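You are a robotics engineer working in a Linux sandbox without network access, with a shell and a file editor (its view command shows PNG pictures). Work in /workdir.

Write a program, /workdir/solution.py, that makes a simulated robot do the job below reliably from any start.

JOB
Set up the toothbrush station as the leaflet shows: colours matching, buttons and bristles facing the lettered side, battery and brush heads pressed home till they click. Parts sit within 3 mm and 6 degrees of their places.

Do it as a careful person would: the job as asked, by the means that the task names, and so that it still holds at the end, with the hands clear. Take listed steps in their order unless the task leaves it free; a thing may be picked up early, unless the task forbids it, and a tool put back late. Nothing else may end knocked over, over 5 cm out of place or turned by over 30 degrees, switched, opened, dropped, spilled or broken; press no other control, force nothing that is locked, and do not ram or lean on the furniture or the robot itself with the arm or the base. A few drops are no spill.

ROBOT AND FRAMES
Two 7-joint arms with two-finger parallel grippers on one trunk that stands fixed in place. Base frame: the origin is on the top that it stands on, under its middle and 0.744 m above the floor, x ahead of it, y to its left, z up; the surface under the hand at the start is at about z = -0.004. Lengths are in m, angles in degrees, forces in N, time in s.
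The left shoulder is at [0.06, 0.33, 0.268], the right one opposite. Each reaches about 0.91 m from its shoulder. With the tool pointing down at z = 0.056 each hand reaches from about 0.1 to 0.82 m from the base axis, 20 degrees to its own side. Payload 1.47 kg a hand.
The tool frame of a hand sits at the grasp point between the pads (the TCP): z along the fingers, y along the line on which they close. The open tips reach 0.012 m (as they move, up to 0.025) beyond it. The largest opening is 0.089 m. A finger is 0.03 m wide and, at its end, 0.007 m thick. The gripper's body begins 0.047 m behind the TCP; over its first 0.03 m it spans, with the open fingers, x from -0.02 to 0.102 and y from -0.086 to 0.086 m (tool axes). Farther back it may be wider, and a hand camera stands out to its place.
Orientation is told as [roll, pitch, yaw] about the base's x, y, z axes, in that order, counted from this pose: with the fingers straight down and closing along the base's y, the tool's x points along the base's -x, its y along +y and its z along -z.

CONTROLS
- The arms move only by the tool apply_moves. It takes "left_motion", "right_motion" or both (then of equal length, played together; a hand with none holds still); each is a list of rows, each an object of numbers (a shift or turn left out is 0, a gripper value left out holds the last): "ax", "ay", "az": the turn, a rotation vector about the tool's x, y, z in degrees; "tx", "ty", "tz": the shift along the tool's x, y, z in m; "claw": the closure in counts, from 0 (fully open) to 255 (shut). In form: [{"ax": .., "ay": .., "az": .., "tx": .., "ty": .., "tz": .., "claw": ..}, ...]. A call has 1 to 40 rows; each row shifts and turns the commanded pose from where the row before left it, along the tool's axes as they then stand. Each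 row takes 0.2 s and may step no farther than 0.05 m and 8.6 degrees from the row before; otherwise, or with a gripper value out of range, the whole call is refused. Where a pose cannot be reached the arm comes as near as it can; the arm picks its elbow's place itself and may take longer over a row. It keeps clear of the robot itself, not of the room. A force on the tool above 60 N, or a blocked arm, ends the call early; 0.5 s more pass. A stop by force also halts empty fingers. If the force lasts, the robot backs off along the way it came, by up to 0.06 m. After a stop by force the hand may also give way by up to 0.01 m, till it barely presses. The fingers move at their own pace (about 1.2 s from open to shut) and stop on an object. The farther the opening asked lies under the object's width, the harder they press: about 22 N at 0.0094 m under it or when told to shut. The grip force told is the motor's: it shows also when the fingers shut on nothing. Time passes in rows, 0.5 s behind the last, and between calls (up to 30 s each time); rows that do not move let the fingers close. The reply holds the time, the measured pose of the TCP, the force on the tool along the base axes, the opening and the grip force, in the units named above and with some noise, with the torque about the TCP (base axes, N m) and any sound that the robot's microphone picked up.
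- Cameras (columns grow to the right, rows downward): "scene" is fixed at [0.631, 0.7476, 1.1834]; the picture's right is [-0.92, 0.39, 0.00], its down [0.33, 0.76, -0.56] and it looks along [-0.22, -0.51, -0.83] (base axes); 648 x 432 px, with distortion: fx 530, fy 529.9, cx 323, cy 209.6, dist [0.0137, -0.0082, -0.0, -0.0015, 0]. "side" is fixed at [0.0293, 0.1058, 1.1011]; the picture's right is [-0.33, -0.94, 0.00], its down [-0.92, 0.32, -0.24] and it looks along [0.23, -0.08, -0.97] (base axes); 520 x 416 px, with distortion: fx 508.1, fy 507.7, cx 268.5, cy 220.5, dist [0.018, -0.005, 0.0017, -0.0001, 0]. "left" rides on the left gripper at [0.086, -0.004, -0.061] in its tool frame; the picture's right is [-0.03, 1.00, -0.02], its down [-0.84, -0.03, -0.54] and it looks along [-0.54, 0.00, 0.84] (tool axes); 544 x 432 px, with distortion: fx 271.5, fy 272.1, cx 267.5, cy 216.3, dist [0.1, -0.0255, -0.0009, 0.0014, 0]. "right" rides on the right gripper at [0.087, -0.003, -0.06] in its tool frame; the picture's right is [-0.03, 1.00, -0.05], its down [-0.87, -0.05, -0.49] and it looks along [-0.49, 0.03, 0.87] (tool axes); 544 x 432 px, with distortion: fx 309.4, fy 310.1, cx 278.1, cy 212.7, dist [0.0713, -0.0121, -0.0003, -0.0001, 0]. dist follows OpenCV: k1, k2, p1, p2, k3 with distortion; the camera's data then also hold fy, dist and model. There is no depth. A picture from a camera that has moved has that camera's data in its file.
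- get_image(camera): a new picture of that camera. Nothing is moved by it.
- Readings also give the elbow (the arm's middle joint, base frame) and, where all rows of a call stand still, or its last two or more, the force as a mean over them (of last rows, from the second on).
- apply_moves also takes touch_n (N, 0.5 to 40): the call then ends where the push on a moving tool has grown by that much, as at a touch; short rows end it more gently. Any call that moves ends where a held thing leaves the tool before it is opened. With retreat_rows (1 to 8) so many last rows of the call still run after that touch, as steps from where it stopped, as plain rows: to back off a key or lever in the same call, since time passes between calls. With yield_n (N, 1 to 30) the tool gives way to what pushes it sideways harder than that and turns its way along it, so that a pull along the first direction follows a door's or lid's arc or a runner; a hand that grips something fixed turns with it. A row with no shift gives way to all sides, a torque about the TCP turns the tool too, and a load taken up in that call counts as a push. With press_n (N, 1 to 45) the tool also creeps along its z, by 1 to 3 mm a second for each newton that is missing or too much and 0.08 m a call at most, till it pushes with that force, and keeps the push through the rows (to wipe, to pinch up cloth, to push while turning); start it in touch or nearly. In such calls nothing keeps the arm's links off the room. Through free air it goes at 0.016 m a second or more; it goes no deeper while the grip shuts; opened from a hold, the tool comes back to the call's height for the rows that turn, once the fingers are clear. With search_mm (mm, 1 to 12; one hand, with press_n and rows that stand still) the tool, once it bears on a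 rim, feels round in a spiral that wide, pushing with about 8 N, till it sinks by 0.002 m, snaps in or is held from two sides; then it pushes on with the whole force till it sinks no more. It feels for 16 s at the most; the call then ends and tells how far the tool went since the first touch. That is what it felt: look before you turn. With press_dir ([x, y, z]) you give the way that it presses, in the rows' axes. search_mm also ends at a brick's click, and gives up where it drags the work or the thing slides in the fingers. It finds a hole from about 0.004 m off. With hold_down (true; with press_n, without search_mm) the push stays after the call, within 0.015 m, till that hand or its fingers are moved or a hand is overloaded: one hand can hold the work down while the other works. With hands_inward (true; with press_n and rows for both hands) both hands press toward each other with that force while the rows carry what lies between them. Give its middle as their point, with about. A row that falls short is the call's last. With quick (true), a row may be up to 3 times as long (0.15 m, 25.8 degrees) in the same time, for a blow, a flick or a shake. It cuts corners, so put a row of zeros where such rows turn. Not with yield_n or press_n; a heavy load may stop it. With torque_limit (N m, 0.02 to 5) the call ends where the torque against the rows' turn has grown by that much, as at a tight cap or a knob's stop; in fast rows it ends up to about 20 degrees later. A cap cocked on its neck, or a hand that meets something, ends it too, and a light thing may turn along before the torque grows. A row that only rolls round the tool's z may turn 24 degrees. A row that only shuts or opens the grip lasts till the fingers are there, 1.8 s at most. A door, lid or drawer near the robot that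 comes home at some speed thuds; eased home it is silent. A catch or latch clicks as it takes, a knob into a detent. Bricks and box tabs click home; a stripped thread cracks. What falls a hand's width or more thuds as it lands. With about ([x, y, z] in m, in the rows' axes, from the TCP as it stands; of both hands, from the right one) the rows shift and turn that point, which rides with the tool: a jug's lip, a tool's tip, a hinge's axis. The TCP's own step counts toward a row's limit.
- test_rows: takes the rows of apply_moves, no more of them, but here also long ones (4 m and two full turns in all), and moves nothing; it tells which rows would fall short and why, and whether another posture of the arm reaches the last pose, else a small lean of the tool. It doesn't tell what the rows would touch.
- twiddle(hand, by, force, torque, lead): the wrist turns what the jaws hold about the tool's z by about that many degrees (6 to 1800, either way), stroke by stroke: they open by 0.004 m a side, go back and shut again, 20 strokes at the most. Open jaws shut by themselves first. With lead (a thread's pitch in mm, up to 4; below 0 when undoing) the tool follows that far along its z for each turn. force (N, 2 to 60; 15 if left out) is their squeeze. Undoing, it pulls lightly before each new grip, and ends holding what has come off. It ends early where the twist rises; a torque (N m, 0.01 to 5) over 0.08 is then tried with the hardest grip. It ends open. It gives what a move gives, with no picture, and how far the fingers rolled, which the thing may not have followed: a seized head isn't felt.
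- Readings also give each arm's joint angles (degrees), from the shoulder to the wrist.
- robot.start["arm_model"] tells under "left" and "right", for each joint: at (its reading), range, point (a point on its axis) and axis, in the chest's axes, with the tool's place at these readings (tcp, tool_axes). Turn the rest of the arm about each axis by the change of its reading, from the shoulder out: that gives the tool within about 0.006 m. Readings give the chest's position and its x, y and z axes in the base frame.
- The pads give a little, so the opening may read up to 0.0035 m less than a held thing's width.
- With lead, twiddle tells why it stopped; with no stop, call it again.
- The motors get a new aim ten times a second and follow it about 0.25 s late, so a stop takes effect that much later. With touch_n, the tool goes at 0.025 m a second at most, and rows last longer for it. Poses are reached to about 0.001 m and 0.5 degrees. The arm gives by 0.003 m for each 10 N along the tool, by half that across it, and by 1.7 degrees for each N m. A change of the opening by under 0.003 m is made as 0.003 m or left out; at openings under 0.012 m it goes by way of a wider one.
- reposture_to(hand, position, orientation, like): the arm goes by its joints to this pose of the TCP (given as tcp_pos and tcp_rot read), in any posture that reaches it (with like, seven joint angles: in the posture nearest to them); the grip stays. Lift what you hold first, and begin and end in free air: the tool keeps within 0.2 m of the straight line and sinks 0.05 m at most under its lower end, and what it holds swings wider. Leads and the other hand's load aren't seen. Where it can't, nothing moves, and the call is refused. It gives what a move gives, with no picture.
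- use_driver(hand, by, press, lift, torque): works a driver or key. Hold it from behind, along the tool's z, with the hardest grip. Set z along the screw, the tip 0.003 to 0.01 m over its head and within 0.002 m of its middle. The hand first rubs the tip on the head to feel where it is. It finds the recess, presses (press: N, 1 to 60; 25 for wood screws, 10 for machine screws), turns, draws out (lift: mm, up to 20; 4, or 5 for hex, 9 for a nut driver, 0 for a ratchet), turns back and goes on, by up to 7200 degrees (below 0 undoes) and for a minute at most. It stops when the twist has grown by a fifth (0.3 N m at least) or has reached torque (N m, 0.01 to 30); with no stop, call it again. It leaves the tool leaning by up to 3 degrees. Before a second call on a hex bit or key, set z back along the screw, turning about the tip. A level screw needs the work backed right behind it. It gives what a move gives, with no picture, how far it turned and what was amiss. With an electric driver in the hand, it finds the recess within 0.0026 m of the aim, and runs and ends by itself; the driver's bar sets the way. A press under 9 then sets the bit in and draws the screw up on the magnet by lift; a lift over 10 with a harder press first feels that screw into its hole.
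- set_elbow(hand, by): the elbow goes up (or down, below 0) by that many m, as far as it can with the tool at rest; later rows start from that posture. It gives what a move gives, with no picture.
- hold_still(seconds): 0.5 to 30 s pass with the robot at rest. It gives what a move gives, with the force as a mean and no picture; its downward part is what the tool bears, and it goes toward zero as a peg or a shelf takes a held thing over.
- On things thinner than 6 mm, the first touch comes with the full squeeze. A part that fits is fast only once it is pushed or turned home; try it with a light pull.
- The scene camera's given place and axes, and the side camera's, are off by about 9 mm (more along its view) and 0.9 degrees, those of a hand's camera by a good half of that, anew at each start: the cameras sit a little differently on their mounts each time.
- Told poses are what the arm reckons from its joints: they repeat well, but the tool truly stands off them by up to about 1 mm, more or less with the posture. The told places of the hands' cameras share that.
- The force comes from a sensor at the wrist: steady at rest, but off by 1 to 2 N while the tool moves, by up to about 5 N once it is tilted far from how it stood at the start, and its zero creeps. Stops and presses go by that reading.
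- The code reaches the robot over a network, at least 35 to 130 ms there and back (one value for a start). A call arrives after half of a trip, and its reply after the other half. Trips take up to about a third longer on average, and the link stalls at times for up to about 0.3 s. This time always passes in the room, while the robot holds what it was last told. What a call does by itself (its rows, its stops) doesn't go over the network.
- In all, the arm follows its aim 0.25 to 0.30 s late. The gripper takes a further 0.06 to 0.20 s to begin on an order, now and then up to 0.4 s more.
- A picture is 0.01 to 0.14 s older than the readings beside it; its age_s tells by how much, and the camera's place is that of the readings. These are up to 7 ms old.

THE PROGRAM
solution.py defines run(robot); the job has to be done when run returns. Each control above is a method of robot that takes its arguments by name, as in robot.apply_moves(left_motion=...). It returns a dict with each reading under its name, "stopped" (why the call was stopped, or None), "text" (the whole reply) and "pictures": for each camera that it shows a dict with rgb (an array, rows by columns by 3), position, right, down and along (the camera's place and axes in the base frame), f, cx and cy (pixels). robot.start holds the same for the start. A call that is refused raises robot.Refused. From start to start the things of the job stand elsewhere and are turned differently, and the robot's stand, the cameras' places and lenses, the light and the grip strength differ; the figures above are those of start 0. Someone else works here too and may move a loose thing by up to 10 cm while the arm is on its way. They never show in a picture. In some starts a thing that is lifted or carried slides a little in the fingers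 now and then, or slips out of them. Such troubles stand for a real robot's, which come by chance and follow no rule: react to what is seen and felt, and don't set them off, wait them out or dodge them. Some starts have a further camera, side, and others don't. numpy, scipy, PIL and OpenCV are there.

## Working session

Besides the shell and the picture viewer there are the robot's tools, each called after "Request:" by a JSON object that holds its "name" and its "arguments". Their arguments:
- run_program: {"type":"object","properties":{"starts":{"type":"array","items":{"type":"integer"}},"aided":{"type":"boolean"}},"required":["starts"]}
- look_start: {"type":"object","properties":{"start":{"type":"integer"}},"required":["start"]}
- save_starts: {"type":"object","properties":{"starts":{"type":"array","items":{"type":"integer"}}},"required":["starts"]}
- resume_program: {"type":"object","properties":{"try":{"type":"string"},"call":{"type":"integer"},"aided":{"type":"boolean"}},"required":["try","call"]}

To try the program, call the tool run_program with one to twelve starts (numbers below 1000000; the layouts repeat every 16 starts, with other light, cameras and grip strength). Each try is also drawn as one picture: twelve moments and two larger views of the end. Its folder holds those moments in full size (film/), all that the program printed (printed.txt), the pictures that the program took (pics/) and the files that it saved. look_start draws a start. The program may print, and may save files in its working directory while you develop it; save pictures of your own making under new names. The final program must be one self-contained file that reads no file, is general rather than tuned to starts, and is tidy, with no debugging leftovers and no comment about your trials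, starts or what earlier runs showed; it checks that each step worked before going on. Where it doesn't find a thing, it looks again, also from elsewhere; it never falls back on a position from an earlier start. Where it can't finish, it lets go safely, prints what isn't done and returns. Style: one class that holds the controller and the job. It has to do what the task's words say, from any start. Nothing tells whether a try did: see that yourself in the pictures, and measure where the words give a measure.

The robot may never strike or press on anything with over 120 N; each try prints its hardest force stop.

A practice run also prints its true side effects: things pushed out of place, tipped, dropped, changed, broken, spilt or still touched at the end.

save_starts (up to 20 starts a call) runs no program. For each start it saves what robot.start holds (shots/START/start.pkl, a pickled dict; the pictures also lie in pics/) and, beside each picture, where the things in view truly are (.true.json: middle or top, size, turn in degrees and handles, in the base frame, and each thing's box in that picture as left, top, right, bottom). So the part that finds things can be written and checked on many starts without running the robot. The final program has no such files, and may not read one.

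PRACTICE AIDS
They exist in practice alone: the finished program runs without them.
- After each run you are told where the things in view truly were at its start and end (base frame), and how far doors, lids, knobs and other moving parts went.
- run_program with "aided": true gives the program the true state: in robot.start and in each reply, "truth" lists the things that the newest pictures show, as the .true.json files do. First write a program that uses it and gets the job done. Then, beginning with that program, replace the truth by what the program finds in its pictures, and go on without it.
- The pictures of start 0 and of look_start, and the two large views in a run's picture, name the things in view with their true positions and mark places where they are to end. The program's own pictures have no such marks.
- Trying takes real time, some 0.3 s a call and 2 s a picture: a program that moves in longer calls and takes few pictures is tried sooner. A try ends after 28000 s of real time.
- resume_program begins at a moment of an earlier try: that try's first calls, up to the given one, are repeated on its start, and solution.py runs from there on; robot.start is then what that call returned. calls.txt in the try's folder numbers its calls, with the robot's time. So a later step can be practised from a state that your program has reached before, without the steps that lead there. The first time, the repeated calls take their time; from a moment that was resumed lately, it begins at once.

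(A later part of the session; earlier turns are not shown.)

```bash
cd /workdir && ls && wc -l src/*.py && cat src/f_control.py
```

```text
dev
pics
runs
shots
solution.py
src
start0
viz
   280 src/a_geometry.py
   110 src/b_models.py
   232 src/c_vision.py
   202 src/d_search.py
   217 src/e_arm.py
   244 src/f_control.py
   271 src/g_seeing.py
   529 src/h_job.py
  2085 total
# ---------------------------------------------------------------- the robot at work

class StationSetup:
    """The controller and the job. A step that goes wrong raises RuntimeError and is tried anew."""

    def __init__(self, robot):
        self.robot, self.reading = robot, robot.start
        self.hands = {}
        for name in SIDES:
            self.hand = self.hands[name] = Record(name=name, arm=make_arm(robot.start, name),
                                                  correction=np.eye(4), failures=[])
            self.hand.aim = self.tool()
            self.hand.mount = inverse(self.tool()) @ camera_pose(robot.start["pictures"][name])
        self.base = Record(name="base", solids=BASE, skin=skin(BASE, 5 * MM), carrier="base",
                           pose=None, done=True, cramped=False, bumps=[])
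        self.parts = make_parts()
        self.things = {thing.name: thing for thing in (self.base, *self.parts)}
        self.scale, self.level = 0.96, 0.0
        self.variation = 0.0  # shifts the places from which it looks, when it has to look again
        self.heights = np.zeros(GROUND.shape[:2])
        self.trunk = skin(TRUNK, 0.01)
        self.depth = 0.63  # how far ahead the hands may go
        self.guard = {}  # makes the hands feel their way after they have met something
        self.load = self.dropped = self.trouble = None
        self.ready = self.clicked = self.upset = self.finished = False

    # ------------------------------------------------------------ moving and sensing

    def read(self, name):
        return np.array(self.reading[f"{self.hand.name}_{name}"], float)

    def tool(self):
        pose = shift(*self.read("tcp_pos"))
        pose[:3, :3] = Rotation.from_euler("xyz", self.read("tcp_rot"), degrees=True).as_matrix()
        return pose @ turn("y", 180)

    def opening(self):
        return float(self.read("gripper_width").clip(0, WIDEST))

    def play(self, rows, **options):
        self.reading = self.robot.apply_moves(**{f"{self.hand.name}_motion": rows}, **options)
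        self.clicked |= any(sound in str(self.reading.get("heard")) for sound in ("snap", "click"))

    def arrived(self, goal):
        """Tells whether the last move got to its goal, and keeps track of the commanded pose."""
        there = not self.reading["stopped"] and np.all(np.less(apart(goal, self.tool()), (0.003, 2)))
        bearing = not self.reading["stopped"] and np.linalg.norm(self.read("wrist_force")) > 7
        share = 0.0 if bearing else 0.4 if there else 1.0
        self.hand.aim = goal @ twist(share * untwist(inverse(goal) @ self.tool()))
        if self.load:
            self.check_grip()
        return not self.reading["stopped"] and apart(goal, self.tool())[0] < 0.008

    def check_grip(self):
        """Notices by the opening if the load has slid far or is gone."""
        load, width = self.load, self.load.width
        load.width = self.opening()
        if load.width < 0.5 * width:
            load.thing.pose = shift(*(self.tool() @ load.pose)[:2, 3], self.level)
            self.dropped, self.load, load.thing.fell = load.thing, None, True
            raise RuntimeError(f"the {load.thing.name} slipped out of the fingers")
        if load.width < width - 0.002:
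            raise RuntimeError(f"the {load.thing.name} slid in the fingers")

    def follow(self, poses, **options):
        """Moves through poses; tells whether it got to the last one."""
        rows = rows_through([self.hand.aim, *stepped([self.hand.aim, *poses], 0.048, 8.4)])
        for first in range(0, len(rows), 40):
            self.play(rows[first:first + 40], **options)
            if self.reading["stopped"]:
                break
        return self.arrived(poses[-1])

    def go(self, *poses, **options):
        if not self.follow(poses, **options):
            raise RuntimeError("the hand was stopped on its way")

    def reposture(self, goal):
        """Goes by the joints to a pose, with the elbow on top; tells whether there was a way."""
        angles = Rotation.from_matrix((goal @ turn("y", 180))[:3, :3]).as_euler("xyz", degrees=True)
        like = postures(self.hand.arm, goal[None])[0][0].clip(*self.hand.arm.range.T)
        try:
            self.reading = self.robot.reposture_to(hand=self.hand.name, position=goal[:3, 3].tolist(),
                                                   orientation=angles.tolist(), like=like.tolist())
        except self.robot.Refused:
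            return False
        if not self.arrived(goal):
            raise RuntimeError("the arm was stopped on its way")
        return True

    def trial(self, poses):
        """What the robot says to a way through poses, without moving."""
        poses = poses[::-1][::len(poses) // 40 + 1][::-1]
        rows = rows_through([self.hand.aim, *poses])
        return self.robot.test_rows(**{f"{self.hand.name}_motion": rows})["text"]

    def grip(self, opening):
        opening = min(opening, WIDEST)
        if opening == 0 or abs(opening - self.opening()) > 0.002:
            self.play([{"claw": int(round(255 * (1 - opening / WIDEST)))}])

    def look(self):
        name = self.hand.name
        view = make_view(self.robot.get_image(camera=name)["pictures"][name], name)
        view.pose, view.tool, view.clear = view.told @ self.hand.correction, self.tool(), view.frame.copy()
        fingers, body = hand_solids(self.opening())
        calibrated = self.hand.correction[:3, 3].any()
        for solid in fingers + body[:1]:
            blank(view, view.clear, apply(view.tool, skin([solid], 1)), 3 if calibrated else 20)
        keep_view(self, view)
        return view

    # ------------------------------------------------------------ finding ways

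    def cloud(self, thing):
        return apply(thing.pose, thing.skin * self.scale)

    def middle(self, thing):
        return apply(thing.pose, thing.skin.mean(0) * self.scale)

    def others(self, *skipped):
        """The things whose places are known, without the load and the skipped ones."""
        skipped = [thing.name for thing in skipped] + ([self.load.thing.name] if self.load else [])
        return [t for t in self.things.values() if t.pose is not None and t.name not in skipped]

    def room(self, *skipped):
        """What the working hand has to keep clear of; to a cramped part it may feel its way."""
        heights = self.heights
        if any(thing.cramped for thing in skipped):
            heights = np.minimum(heights, 0.11 + gaps(heights < 0.1))
        heights, ground = heights[::3, ::3], GROUND[::3, ::3]
        clouds = [self.trunk, WALL + (self.depth, 0, 0), *map(self.cloud, self.others(*skipped))]
        clouds += [bump for thing in skipped for bump in thing.bumps]
        for z in np.arange(0, heights.max(), 0.015):
            clouds.append(np.c_[ground[heights > z], heights[heights > z] - z + self.level])
        for hand in self.hands.values():
            if hand is not self.hand:
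                clouds.append(apply(self.parking(hand), skin(sum(hand_solids(WIDEST), []), 0.02)))
                clouds.append(skin([lathe(UNSEEN, PARKED_ARM, (55, 275 * hand.arm.side))], 0.015))
        return Record(tree=cKDTree(np.vstack(clouds)), level=self.level)

    @staticmethod
    def parking(hand):
        return tool_pose((0.28, 0.52 * hand.arm.side, 0.38), -90 * hand.arm.side)

    def park(self):
        if apart(self.hand.aim, self.parking(self.hand))[0] > 0.01:
            self.travel(self.parking(self.hand))

    def use(self, name):
        """Parks the working hand if the other one is wanted."""
        if name != self.hand.name:
            self.park()
            self.hand = self.hands[name]

    def use_nearer(self, point):
        if abs(point[1]) > 0.08:
            self.use("left" if point[1] > 0 else "right")

    def ceiling(self, way, margin):
        """The height of the tool at which it and its load pass over all parts near a way."""
        points = skin(sum(hand_solids(self.opening()), []), 1)
        if self.load:
            points = np.vstack([points, apply(self.load.pose, self.load.thing.skin * self.scale)])
        hang = -min((points @ pose[2, :3]).min() for pose in way)
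        track = cKDTree([pose[:2, 3] for pose in way])
        tops = [self.cloud(thing)[:, 2].max() for thing in self.others()
                if track.query(self.cloud(thing)[::9, :2])[0].min() < margin]
        return max(tops + [self.level + 0.02]) + 0.025 + hang

    def route(self, goal, spin):
        """The poses between the way up from where the hand is and the way down to a goal."""
        start, arm, room = self.hand.aim, self.hand.arm, self.room()
        lowest = self.ceiling([start, *swing(arm, start, goal, spin)], 0.15)
        best, least = None, np.inf
        for extra, pull in itertools.product((0, 0.05, 0.1, 0.17, 0.25), (0, 0.06, 0.12)):
            if (cost := 3 * extra + 4 * pull) < least:
                first, last = (within_reach(arm, gate(pose, lowest + extra, pull)) for pose in (start, goal))
                across = [first, *swing(arm, first, last, spin)]
                legs = stepped([start, first], 0.02, 9) + stepped([goal, last], 0.02, 9)
                cost += (hand_cost(room, np.array(legs), self.opening()).max()
                         + hand_cost(room, np.array(across), self.opening(), 0.025).max()
                         + self.load_cost(room, across + legs))
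                if cost < least:
                    best, least = across, cost
        note("travel", round(least, 1), best[0][2, 3].round(3), "spin", round(spin))
        return best

    def travel(self, goal, beyond=()):
        """Goes up, across and down to a pose, in a posture that also reaches the poses beyond."""
        arm, joints = self.hand.arm, self.read("joint angles")
        usual, wanted = postures(arm, np.array([self.hand.aim, goal]))[0]
        way = self.route(goal, arm.side * (wanted - joints) @ [-1, 0, -1, 0, 0, 0, 1])
        strayed = np.abs(usual - joints).max() > (55 if self.load else 30)
        if strayed or "short" in self.trial([*way, goal, *beyond]):
            height = min(self.ceiling(way, 0.25), 0.3)
            first, middle, last = (within_reach(arm, raised(pose, 0.05 + max(0, height - pose[2, 3])))
                                   for pose in (way[0], way[len(way) // 2], way[-1]))
            self.go(way[0], first)
            there = self.reposture(last) or any(self.reposture(halt) and self.reposture(last)
                                                for halt in (middle, raised(self.parking(self.hand), 0.05)))
            way = way[-1:]
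            if not there or "short" in self.trial([*way, goal, *beyond]):
                self.hand.failures.append(([goal, *beyond][-1], 30))
                raise RuntimeError("the arm does not reach its goal")
        tight = self.load or hand_cost(self.room(), goal[None], self.opening())[0] > 4
        way = [self.hand.aim, *stepped([self.hand.aim, *way] + [goal] * (not tight), 0.048, 8.4)]
        if not self.follow(way[1:], **self.guard):
            self.guard = {"touch_n": 12}
            self.hand.failures.append((goal, 30))
            passed = np.argmin([np.dot(apart(pose, self.hand.aim), (1, 0.005)) for pose in way])
            self.follow([way[max(passed - 1, 0)]], touch_n=20)
            raise RuntimeError("the hand was stopped on its way")
        if tight:
            self.go(goal, touch_n=6)

    def load_cost(self, room, poses):
        if not self.load:
            return 0.0
        points = apply(self.load.pose, self.load.thing.skin[::5] * self.scale)
        return shortfall(min(room_left(room, apply(pose, points), 0.003).min() for pose in poses), 0.01)

    def ranked(self, options):
        """The options that may work, the best first; poses that have failed count against them."""
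        poses = np.array([option.poses for option in options])
        costs = np.array([option.cost for option in options])
        for failed, penalty in self.hand.failures if options else ():
            change = np.abs(poses - failed)
            alike = (change[..., :3, 3].max(2) < 0.02) & (change[..., :3, :3].max((2, 3)) < 0.12)
            costs += penalty * alike.any(1)
        return sorted((altered(option, total=cost + getattr(option, "later", 0))
                       for option, cost in zip(options, costs) if cost < 20), key=lambda option: option.total)

    def first_reachable(self, options):
        """The best of some options whose poses the robot agrees to, or None."""
        for _ in range(25):
            if not (options := self.ranked(options)):
                break
            refused = [pose for pose in options[0].poses
                       if re.search(r"no clear posture|would meet[^;]*; short by 0\.0[0-4]", self.trial([pose]))]
            if not refused:
                return options[0]
            self.hand.failures += [(pose, 30) for pose in refused]
        return None
```

```bash
cd /workdir && cat src/h_job.py
```

```text
    # ------------------------------------------------------------ choosing moves

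    def seats(self, thing):
        """The poses in which a part is home."""
        place = apply(self.things[thing.carrier].pose, thing.seat * self.scale)
        return [placed(self.base.pose, place) @ turn("z", spin) for spin in thing.twins]

    def seat_of(self, thing, near):
        return max(self.seats(thing), key=lambda pose: np.sum(pose[:3, :3] * near[:3, :3]))

    def on_seat(self, thing, pose):
        """Tells whether a part with this pose stands in its seat or on its rim."""
        if pose is None or not self.things[thing.carrier].done or lean(pose) > 40:
            return False
        return np.hypot(*(pose - self.seat_of(thing, pose))[:2, 3]) < 0.006

    def by_station(self, thing, margin):
        return (footprint(self.cloud(thing), margin) & footprint(self.cloud(self.base), 0.004)).any()

    def picks(self, thing, room):
        """The grasps for which there is room, the best first; poorer kinds only for want of good ones."""
        picks, holds = [], thing.holds
        kinds = [(0.008, 0, 0), (0.008, 0.007, 3), (0.008, -0.007, 3), (0.008, 0.012, 7), (0.008, -0.012, 7)]
        if lying := lean(thing.pose) > 45:
            length = thing.skin[:, 2].max()
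            holds = length * np.array([0.55, 0.68, 0.42, 0.28, 0.5] if length > 0.06 else [0.5, 0.66])
            kinds.append((0.002, 0, 2))
        for (dip, edge, worse), (rank, hold) in itertools.product(kinds, enumerate(holds)):
            if worse and any(pick.cost < 5 for pick in picks):
                break
            options = list(grasps(thing, self.scale, hold, dip, edge))
            for width, play in itertools.product({round(grasp.width, 2) for grasp in options}, (0.018, 0.009)):
                group = [grasp for grasp in options if round(grasp.width, 2) == width]
                opening = min(group[0].width + play, WIDEST)
                costs, rolls = work_cost(room, self.hand.arm, [grasp.tool for grasp in group], opening)
                for grasp, cost, roll in zip(group, costs, rolls):
                    blind = 1.5 * ramp(abs(grasp.spin), 25, 75) * (len(thing.twins) == 1 and not lying)
                    cost += (worse + blind + (grasp.pitch / (40 if lying else 25)) ** 2 + 0.6 * rank
                             + 14 * grasp.loss + 20 * width - 50 * (play - 0.018))
                    picks.append(altered(grasp, thing=thing, opening=opening, cost=cost, roll=roll,
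                                         poses=[grasp.tool]))
            picks = self.ranked(picks)
        return picks

    def moves(self, thing, room, picks, goals):
        """Each pick paired with each goal of the part, with their cost."""
        moves = []
        for width in {round(pick.width, 3) for pick in picks}:
            group = [(pick, goal, goal @ inverse(thing.pose) @ pick.tool)
                     for pick in picks if round(pick.width, 3) == width for goal in goals]
            group = [option for option in group if points_down(option[2])]
            if group:
                costs, rolls = work_cost(room, self.hand.arm, [tool for _, _, tool in group], width + 0.009)
                moves += [altered(pick, goal=goal, poses=[pick.tool, tool],
                                  later=2 * ramp(np.hypot(goal[0, 3], 1.5 * goal[1, 3]), 0.45, 0.65),
                                  cost=pick.cost + cost + ((roll - pick.roll) / 200) ** 2)
                          for (pick, goal, tool), cost, roll in zip(group, costs, rolls)]
        return moves

    def free_places(self, thing, room, rotation):
        """Poses on the table for a part that is tipped so, with much room and in good reach."""
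        grid, shoulder = GROUND[::8, ::8].reshape(-1, 2), self.hand.arm.points[0, :2]
        grid = grid[(grid[:, 0] > 0.14) & (grid[:, 0] < 0.6) & (np.abs(grid[:, 1] - 0.64 * shoulder[1]) < 0.295)]
        free = room_left(room, np.c_[grid, np.full(len(grid), self.level + 0.015)], 0)
        merit = (free - 0.15 * np.abs(np.linalg.norm(grid - shoulder, axis=1) - 0.32)
                 - 0.08 * np.linalg.norm(grid - thing.pose[:2, 3], axis=1))
        merit[free < 0.055] = -1
        places = []
        while len(places) < 6 and merit.max() > -1:
            places.append((*grid[merit.argmax()], self.level))
            merit[np.linalg.norm(grid - places[-1][:2], axis=1) < 0.09] = -1
        return [resting(thing, turn("z", yaw) @ rotation, self.scale, place)
                for place in places for yaw in range(0, 360, 20)]

    def home_moves(self, thing):
        """The moves of a standing part into its seat; a box goes by its broad faces."""
        if lean(thing.pose) > 45:
            return []
        room, seats = self.room(thing), self.seats(thing)
        picks = [pick for pick in self.picks(thing, room) if thing.spins != SQUARE or pick.width < 0.028]
        return self.moves(thing, room, picks[:500 // len(seats)], seats)

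    def aside_moves(self, thing):
        """The moves of a part into the open, each with the cost that it leaves for later."""
        room, rotation = self.room(thing), levelled(thing)
        picks, places = self.picks(thing, room), self.free_places(thing, room, rotation)
        moves = self.moves(thing, room, picks[:10], places)
        if lean(rotation) < 45 or not picks:
            return moves
        upright = tipping(rotation[:3, 2 if lean(rotation) < 135 else 1]) @ rotation
        steep = [altered(grasp, cost=0, roll=0) for grasp in grasps(thing, self.scale, picks[0].hold)
                 if grasp.pitch in (-30, 53)]
        now, steep = ([pick for pick in group if points_down(upright @ inverse(thing.pose) @ pick.tool)]
                      for group in (picks, steep))
        next_picks = self.moves(thing, room, steep, places)
        for move in moves:
            move.later = 7 + 4 * thing.shifts + min([20] + [pick.cost for pick in next_picks if pick.goal is move.goal])
        return moves + self.moves(thing, room, now[:14], self.free_places(thing, room, upright))

    def drag_moves(self, thing):
        """The ways to draw a part toward the open, with the fingertips on top of it."""
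        def openness(way):
            passage = room_left(room, upper + np.linspace(0.25, 1, 4)[:, None, None] * way, 0).min(1)
            above = room_left(room, upper.mean(0) + way + np.outer((0.01, 0.04, 0.08), UP), 0)
            return 20 * passage.clip(max=0.004).mean() + above.mean()

        room, cloud = self.room(thing), self.cloud(thing)
        upper, top = (cloud[cloud[:, 2] > z] for z in (cloud[:, 2].mean(), cloud[:, 2].max() - MM))
        way = max(np.vstack([around(np.radians(ALL_ROUND), length, 0) for length in (0.02, 0.04)]), key=openness)
        tools = [shift(*top.mean(0)) @ turn("z", heading(way)) @ tool for tool in touches()]
        costs = work_cost(room, self.hand.arm, tools, 0)[0]
        return [Record(poses=[tool, shift(*way) @ tool], cost=cost + ((180 - lean(tool)) / 30) ** 2)
                for tool, cost in zip(tools, costs)]

    def best_move(self, planner, thing):
        """The best move that a planner finds, or None; changes hands where that is worth it."""
        working, plans = self.hand, []
        for self.hand in sorted(self.hands.values(), key=lambda hand: hand is not working):
            change = 3 * (self.hand is not working)
            if not (plans and plans[0][0] < change) and (moves := self.ranked(planner(thing))):
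                plans.append((moves[0].total + change, self.hand.name, moves))
        self.hand = working
        for _, name, moves in sorted(plans):
            self.use(name)
            if move := self.first_reachable(moves):
                return move
        return None

    def blockers(self, thing, pose):
        """The parts that leave too little room to grip a part at this pose, the uppermost first."""
        def tightness(stacks):
            away = sum(stacks, [])
            picks = self.picks(altered(thing, pose=pose), self.room(thing, *away))
            return (picks[0].cost if picks else 80) + sum(5 + 3 * other.done for other in away)

        def reach(stack):
            return np.hypot(*(self.middle(stack[-1]) - apply(pose, thing.skin.mean(0)))[:2])

        stacks = [[top for top in self.parts if top.done and top.carrier == other.name] + [other]
                  for other in self.others(thing, self.base) if other.carrier == "base" or not other.done]
        stacks = [stack for stack in stacks if reach(stack) < 0.12 and not any(part.clicked for part in stack)
                  and not (stack[-1].name == thing.carrier and self.on_seat(thing, pose))]
        if not stacks or (now := tightness([])) < 6:
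            return []
        least = tightness(stacks)
        for stack in sorted(stacks, key=reach, reverse=True):
            fewer = [other for other in stacks if other is not stack]
            if (cost := tightness(fewer) if fewer else now) < least:
                stacks, least = fewer, cost
        return sum(stacks, []) if least < now else []

    # ------------------------------------------------------------ handling parts

    def seize(self, pick):
        """Grips a part after a last look at it."""
        thing, tips = pick.thing, apply(pick.tool, UP * tip_reach(pick.width))
        rise = self.cloud(thing)[:, 2].max() - tips[2] + 0.02
        note("PLAN", thing.name, "cost", round(pick.cost, 1), "pitch", pick.pitch, "spin", round(pick.spin), "open", round(pick.opening, 3), show(getattr(pick, "goal", None)))
        self.grip(pick.opening)
        self.travel(raised(pick.tool, rise), [pick.tool])
        turning = 3 * (thing.twins != ALL_ROUND or lean(thing.pose) > 45)
        fit = self.fit([self.look()], thing, thing.pose, (1.5, 1.5, 0, 0, 0, turning))
        if fit.quality < 0.3:
            middle, fit.pose = self.middle(thing), thing.pose
            found_again = any(np.linalg.norm(middle - spot) < 0.005 for spot in thing.missed)
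            thing.missed.append(middle)
            if not found_again or thing.merit < thing.least + DOUBT:
                raise RuntimeError(f"the {thing.name} is no longer where it was")
        tool = fit.pose @ inverse(thing.pose) @ pick.tool
        thing.pose = fit.pose
        thing.cramped |= pick.cost > 10
        self.hand.failures.append((pick.tool, 5))  # until it has worked
        if np.ptp(self.cloud(thing)[:, 2]) < 0.01:
            self.go(raised(tool, rise - 0.008), raised(tool, 0.003), touch_n=6)
            self.lower(raised(tool, -0.006), 2.5)
            self.go(raised(self.hand.aim, 0.001 + tip_reach(pick.width) - tip_reach(pick.opening)))
        elif not self.follow([raised(tool, rise - 0.008), tool], touch_n=6):
            if apart(tool, self.tool())[0] > 0.003:
                fingers = apply(self.tool(), skin(hand_solids(pick.opening)[0][:2], 0.007))
                thing.bumps.append(fingers[fingers[:, 2] < fingers[:, 2].min() + 0.002])
                raise RuntimeError(f"the fingers met something beside the {thing.name}")
            self.go(raised(self.tool(), 0.001))
        self.grip(0)
        note("gripped", round(pick.width, 4), self.opening())
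        if not -0.007 < self.opening() - pick.width < 0.005 or self.opening() < 0.003:
            raise RuntimeError(f"the fingers did not close on the {thing.name}")
        self.hand.failures.pop()
        thing.cramped, thing.bumps, thing.last_seen = False, [], []
        pose = inverse(placed(tool, self.tool()[:3, 3])) @ thing.pose
        pose = shift(y=-apply(pose, UP * pick.hold * self.scale)[1]) @ pose
        self.load = Record(thing=thing, pose=pose, origin=thing.pose, width=self.opening(), rise=rise)

    def take(self, pick):
        """Grips a part and lifts it clear."""
        self.seize(pick)
        thing = pick.thing
        thing.done = False
        self.go(raised(self.hand.aim, 0.03 + thing.entry * self.on_seat(thing, thing.pose)))

    def let_go(self, play=0.013):
        """Opens the fingers by so much and draws them up from the part."""
        load, self.load = self.load, None
        load.thing.pose, load.thing.merit = self.tool() @ load.pose, np.inf
        load.thing.last_seen, load.thing.missed = [self.middle(load.thing)], []
        self.grip(load.width + play)
        self.go(raised(self.hand.aim, load.rise))

    def lower(self, goal, force):
        """Goes slowly toward a pose, until it bears with a force, and eases off."""
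        self.follow(stepped([self.hand.aim, goal], 0.0015, 1), touch_n=force)
        if self.tool()[2, 3] - self.hand.aim[2, 3] > 0.002:
            self.follow([self.tool()])

    def watch_load(self, view):
        """Sees how the load sits in the fingers, where it may have slid."""
        load, yaw = self.load, heading(view.tool[:3, 1]) - 90
        pads, before = apply(inverse(load.pose), UP * 0.015), view.tool @ load.pose
        rolls = 3 * (load.thing.spins == ALL_ROUND != load.thing.twins)
        fit, *others = (self.fit([view], load.thing, before, (along, 0.7, down, 0, tilt, rolls), pads, yaw)
                        for along, down, tilt in ((1, 0, 0), (0, 4, 4), (6, 0, 0)))
        for other in others:
            if other.quality > fit.quality + 0.13 and apart(before, other.pose)[0] > 0.0025:
                fit = other
        if fit.quality > 0.15:
            load.pose = inverse(view.tool) @ fit.pose

    def set_down(self, goal):
        """Puts the load on the table, in a given pose."""
        tool = goal @ inverse(self.load.pose)
        self.travel(raised(tool, 0.045), [tool])
        self.watch_load(self.look())
        tool = goal @ inverse(self.load.pose)
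        self.follow([raised(tool, 0.035), raised(tool, 0.012)], touch_n=4)
        self.lower(raised(tool, -0.005), 2.5)
        self.let_go(max(0.013, 0.036 - self.load.width))

    def drag(self, thing, first, last):
        """Bears lightly on a part with the shut fingertips and draws it along."""
        self.grip(0)
        self.travel(raised(first, 0.01) @ shift(z=-0.02), [first, last])
        self.hand.failures.append((first, 5))
        self.go(raised(first, 0.008), touch_n=4)
        self.lower(raised(first, -0.006), 3)
        bearing, way = raised(self.tool(), -0.0015), last @ inverse(first)
        self.follow(stepped([self.hand.aim, bearing, way @ bearing], 0.004, 1))
        thing.pose, thing.bumps = way @ thing.pose, []
        self.go(raised(self.hand.aim, 0.012), raised(self.hand.aim, 0.02) @ shift(z=-0.02))

    def set_aside(self, thing):
        """Moves a part that has just been located into the open."""
        if move := self.best_move(self.aside_moves, thing):
            self.take(move)
            thing.shifts = (thing.shifts + 1) * (lean(move.goal) > 45)
            self.set_down(move.goal)
        elif thing.cramped and (move := self.best_move(self.drag_moves, thing)):
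            self.drag(thing, *move.poses)
        else:
            thing.cramped, thing.bumps = True, thing.bumps[1:]
            raise RuntimeError(f"there is no room to take the {thing.name}")

    def make_room(self, thing):
        """Sets aside what is in a part's way, and else, or before that goes back, the part itself."""
        others = self.blockers(thing, thing.pose) or self.blockers(thing, self.seats(thing)[0])
        for other in others + [thing] * (not others or any(other.done for other in others)):
            if others and not self.on_seat(other, other.pose):
                self.locate(other)
            self.set_aside(other)

    def align(self, thing):
        """Looks at the load and at its seat; returns the pose of the tool that seats it."""
        view, carrier = self.look(), self.things[thing.carrier]
        self.watch_load(view)
        spread = (2, 2, 0, 0, 0, 0.5) if carrier is self.base else (1, 1, 0, 0, 0, 0)
        under = self.fit([view], carrier, carrier.pose, spread, thing.seat * self.scale)
        if under.quality < 0.22 and under.share > 0.1:
            self.upset = True
            raise RuntimeError(f"the seat of the {thing.name} has moved")
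        carrier.pose = under.pose
        return self.seat_of(thing, view.tool @ self.load.pose) @ inverse(self.load.pose)

    def peck(self, thing, tool, offsets):
        """Lowers the load, each time a little elsewhere; tells whether it got past the rim."""
        gap = thing.entry * self.scale + 0.002
        for along, across in offsets:
            aim = shift(*(along * np.cross(tool[:3, 1], UP) + across * tool[:3, 1]) * MM) @ tool
            self.go(raised(self.hand.aim, 0.002), raised(aim, gap + 0.003))
            self.lower(raised(aim, -0.003), 4)
            gap = self.tool()[2, 3] - tool[2, 3]
            note("GAP", thing.name, (along, across), round(gap * 1000, 1))
            if gap < thing.inside * self.scale or self.clicked:
                if gap > 0.002 and not thing.clicks:
                    self.lower(raised(self.hand.aim, -gap - 0.003), 5)
                return True
        return False

    def feel_round(self, thing, tool):
        """Bears lightly on a rim and feels round for the way in; tells whether the load sank in."""
        self.play([{"tx": 0.0}] * 8, press_n=8, search_mm=4, press_dir=(-self.hand.aim[2, :3]).tolist())
        self.arrived(self.tool())
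        note("GAP2", thing.name, ((self.tool() - tool)[:3, 3] * 1000).round(1))
        return self.tool()[2, 3] - tool[2, 3] < thing.inside * self.scale or self.clicked

    def press_home(self, thing, tool):
        """Presses straight down, ever harder, till a part clicks or the tool is past a pose."""
        first, start, rest = self.hand.aim, self.tool(), self.read("wrist_force")
        for _ in range(25):
            force = self.read("wrist_force") - rest
            if self.clicked or force[2] > FIRM or self.tool()[2, 3] < tool[2, 3] - 0.005:
                break
            aside = force[:2] * GIVE / 2 - (self.tool() - start)[:2, 3]
            aim = shift(*aside, -min((FIRM + 4 - force[2]) * GIVE, 0.003)) @ self.hand.aim
            self.play(rows_through([self.hand.aim, aim]))
            self.hand.aim = self.tool() if self.reading["stopped"] else aim
        note("PRESS", self.clicked, (self.read("wrist_force") - rest).round(), ((self.tool() - tool)[:3, 3] * 1000).round(1))
        is_home = not self.load and force[2] > FIRM and abs(self.tool()[2, 3] - tool[2, 3]) < 0.002
        thing.clicked = self.clicked or is_home
        self.follow([raised(first, self.tool()[2, 3] - first[2, 3])])

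    def press_on_top(self, thing):
        """Presses a part home with the shut fingertips."""
        top = apply(self.seat_of(thing, thing.pose), UP * thing.skin[:, 2].max() * self.scale)
        yaw = heading(-self.hand.aim[:3, 0])
        turns = np.array(list(itertools.product((0, -90, 90, 180), (0, -15, 15))))
        tools = [tool_pose(top, yaw + spin, pitch) @ shift(z=-tip_reach(0)) for spin, pitch in turns]
        costs = work_cost(self.room(thing), self.hand.arm, tools, 0)[0] + np.abs(turns) @ (0.01, 0.2)
        tool = tools[costs.argmin()]
        self.travel(raised(tool, 0.03), [tool])
        self.grip(0)
        self.clicked = False
        self.lower(raised(tool, -0.003), 3)
        self.press_home(thing, tool)
        self.go(raised(tool, 0.03))

    def insert(self, thing, goal):
        """Brings the load over its seat, lowers it in and presses it home if it has to click."""
        hover = thing.entry * self.scale + 0.011
        tool = goal @ inverse(self.load.pose)
        self.travel(raised(tool, hover), [tool])
        self.clicked = False
        for offsets in PECKS:
            tool = self.align(thing)
            if apart(raised(tool, hover), self.tool())[0] > 0.0025:
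                self.go(raised(tool, hover))
                tool = self.align(thing)
            if self.peck(thing, tool, offsets) or (offsets is PECKS[-1] and self.feel_round(thing, tool)):
                break
            self.go(raised(self.hand.aim, 0.008), raised(tool, hover))
        else:
            raise RuntimeError(f"the {thing.name} does not go in")
        if thing.clicks:
            self.press_home(thing, tool)
        self.let_go()

    def straighten(self, thing):
        """Turns a seated handle till it faces the front; if it has its head, then by that."""
        held = next((other for other in self.parts if other.clicked and other.carrier == thing.name), thing)
        change = placed(self.seat_of(thing, thing.pose), thing.pose[:3, 3]) @ inverse(thing.pose)
        pick = self.first_reachable(self.picks(held, self.room(held)))
        if pick is None:
            raise RuntimeError(f"there is no room to turn the {thing.name}")
        self.seize(pick)
        self.go(change @ self.hand.aim)
        self.let_go()

    # ------------------------------------------------------------ checking

    def judge(self, views, thing):
        """Finds a part on its seat in some views and tells whether it is down in it."""
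        thing.done = True  # so that it is fitted along with its carrier
        self.refit(views, self.base, (2, 2, 0, 0, 0, 0.5))
        if thing.carrier != "base":
            self.refit(views, self.things[thing.carrier], (1, 1, 0, 0, 0, 0))
        seat = self.seats(thing)[0]
        first = faced([self.uncovered(view, thing, seat) for view in views], thing, seat, self.scale)
        starts = [first, raised(first, thing.entry / 3), raised(first, thing.entry)]
        starts += [seat @ turn("z", yaw) for yaw in range(30, 360, 30) if thing.spins == OPPOSITE]
        fits = [self.fit(views, thing, start, (1.5, 1.5, 2, 1, 1, 6 * (thing.twins != ALL_ROUND)))
                for start in starts]
        fit = max(fits, key=lambda fit: fit.quality + 0.05 * (fit is fits[0]))
        if fit.quality < 0.4 and not thing.clicked:
            starts = [raised(seat, 0.004) @ turn("z", toward) @ turn("y", slant) @ turn("z", -toward)
                      for slant in (10, 20, 30) for toward in range(0, 360, 30)]
            askew = best_fit(self.fit(views, thing, start, (2, 2, 2, 5, 5, 0)) for start in starts)
            fit = askew if askew.quality > max(0.53, fit.quality + 0.2) else fit
        off = (fit.pose - seat)[:3, 3]
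        note("CHECK", thing.name, round(fit.quality, 2), (off * 1000).round(1), round(lean(fit.pose), 1), round(wrap(heading(fit.pose[:3, 0]) - heading(seat[:3, 0])), 1))
        if fit.quality < 0.33:
            thing.pose = shift(*seat[:2, 3] + 0.01, self.level)
            return False
        proud = off[2] > (0.0025 if thing.clicks else 0.004)
        is_down = np.hypot(*off[:2]) < 0.0028 and lean(fit.pose) < 4 and not proud
        thing.pose = placed(squared(fit.pose), (*fit.pose[:2, 3], seat[2, 3])) if is_down else fit.pose
        return is_down

    def inspect(self, thing):
        """Looks whether a part is home, in doubt a second time; tells how far it is turned amiss."""
        views = []
        for farther in (0.0, 0.04):
            thing.pose = self.seats(thing)[0]
            views += self.close_views(thing, farther)
            thing.done = self.judge(views, thing) and thing.clicked == thing.clicks
            if thing.clicked and not thing.done:
                thing.pose, thing.done = self.seats(thing)[0], True
            amiss = apart(thing.pose, self.seat_of(thing, thing.pose))[1]
            if thing.done and (amiss < 3.5 or thing.spins != ALL_ROUND or len(thing.twins) > 1):
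                return 0.0
        return amiss * thing.done

    def check(self, thing):
        """Inspects a part; in its seat it is turned to the front or pressed home, if need be."""
        for _ in range(2):
            amiss = self.inspect(thing)
            gap = (thing.pose - self.seats(thing)[0])[2, 3]
            if amiss:
                self.straighten(thing)
            elif thing.clicks and not thing.clicked and self.on_seat(thing, thing.pose) and gap < thing.inside:
                self.press_on_top(thing)
            else:
                return
        thing.done = self.inspect(thing) < 6 and thing.done

    def review(self):
        """Finds the station again and checks what stands loose on it."""
        middle = apply(self.base.pose, UP * 0.03)
        self.use_nearer(middle)
        yaw = heading(-self.hand.aim[:3, 0])
        views = [self.look_at(middle, 0.38, yaw + spin, 20) for spin in (0, 60, -60)]
        self.refit(views, self.base, (6, 6, 0, 0, 0, 3), [find_base(views, self.level)])
        for thing in self.parts:
            if thing.done and thing.carrier == "base" and not thing.clicked:
                self.check(thing)
        self.upset, self.finished = False, not self.undone()

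    # ------------------------------------------------------------ the job

    def free_hand(self):
        """After a step has gone wrong: puts any load down in the open and lifts the hand."""
        if self.load:
            self.go(raised(self.hand.aim, np.clip(0.3 - self.hand.aim[2, 3], 0.001, 0.04)))
            thing, room = self.load.thing, self.room()
            thing.pose = self.hand.aim @ self.load.pose
            hold = Record(tool=self.hand.aim, width=self.load.width, cost=0, roll=self.read("joint angles")[6])
            move = self.first_reachable(
                self.moves(thing, room, [hold], self.free_places(thing, room, levelled(thing))))
            self.set_down(move.goal if move else self.load.origin)
        else:
            self.grip(self.opening() + 0.012)
            self.follow([raised(self.hand.aim, np.clip(0.3 - self.hand.aim[2, 3], 0.001, 0.06))])

    def recover(self, thing):
        """Finds a part that has fallen, and takes it off the station if it lies there."""
        if thing.pose is not None and self.by_station(thing, 0.12):
            self.upset = True
            if self.on_seat(thing, thing.pose):
                self.check(thing)
        if not self.on_seat(thing, thing.pose):
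            self.locate(thing)
        if self.by_station(thing, 0) and not self.on_seat(thing, thing.pose):
            self.make_room(thing)
        else:
            self.dropped = None

    def move_on(self, thing):
        """Finds a part and makes the next move toward its seat."""
        if not self.on_seat(thing, thing.pose):
            self.locate(thing)
        if self.on_seat(thing, thing.pose):
            self.check(thing)
            if thing.done or not self.on_seat(thing, thing.pose):
                return
        move = self.best_move(self.home_moves, thing)
        if move is None or (move.cost > 8 and self.blockers(thing, thing.pose)):
            self.make_room(thing)
            return
        self.take(move)
        self.insert(thing, move.goal)
        self.check(thing)

    def doubt(self):
        """Where steps keep failing, the sighting may be wrong: has the part sought anew."""
        for thing in [self.dropped] if self.dropped else self.undone()[:1]:
            if thing.pose is not None and not self.load and 0 < thing.merit < thing.least + 1.5 * DOUBT:
                thing.missed.append(self.middle(thing))
                thing.pose, thing.last_seen = None, []

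    def undone(self):
        return [thing for thing in self.parts if not thing.done]

    def step(self):
        """Does the next thing that is to do."""
        keep_state(self)
        if self.trouble:
            self.free_hand()
            self.trouble = None
        if not self.ready:
            self.get_ready()
        elif self.dropped:
            self.recover(self.dropped)
        elif self.upset or not self.undone():
            self.review()
        else:
            self.move_on(self.undone()[0])

    def attempt(self, action):
        try:
            action()
        except (RuntimeError, self.robot.Refused) as trouble:
            note("TROUBLE", trouble, where())
            self.trouble = str(trouble)

    def run(self):
        fewest, fruitless = len(self.parts), 0
        while not self.finished and fruitless < 28:
            self.variation = (0, 0, 1, -1, 0.5, -0.5)[fruitless % 6]
            self.attempt(self.step)
            fruitless += 1
            if self.trouble and self.ready and fruitless % 5 == 4:
                self.doubt()
            if len(self.undone()) < fewest:
                fewest, fruitless, self.guard = len(self.undone()), 0, {}
        if self.undone():
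            print("Not done:", ", ".join(thing.name for thing in self.undone()), f"({self.trouble})")
        if self.trouble:
            self.attempt(self.free_hand)
        self.attempt(self.park)


def run(robot):
    StationSetup(robot).run()
```

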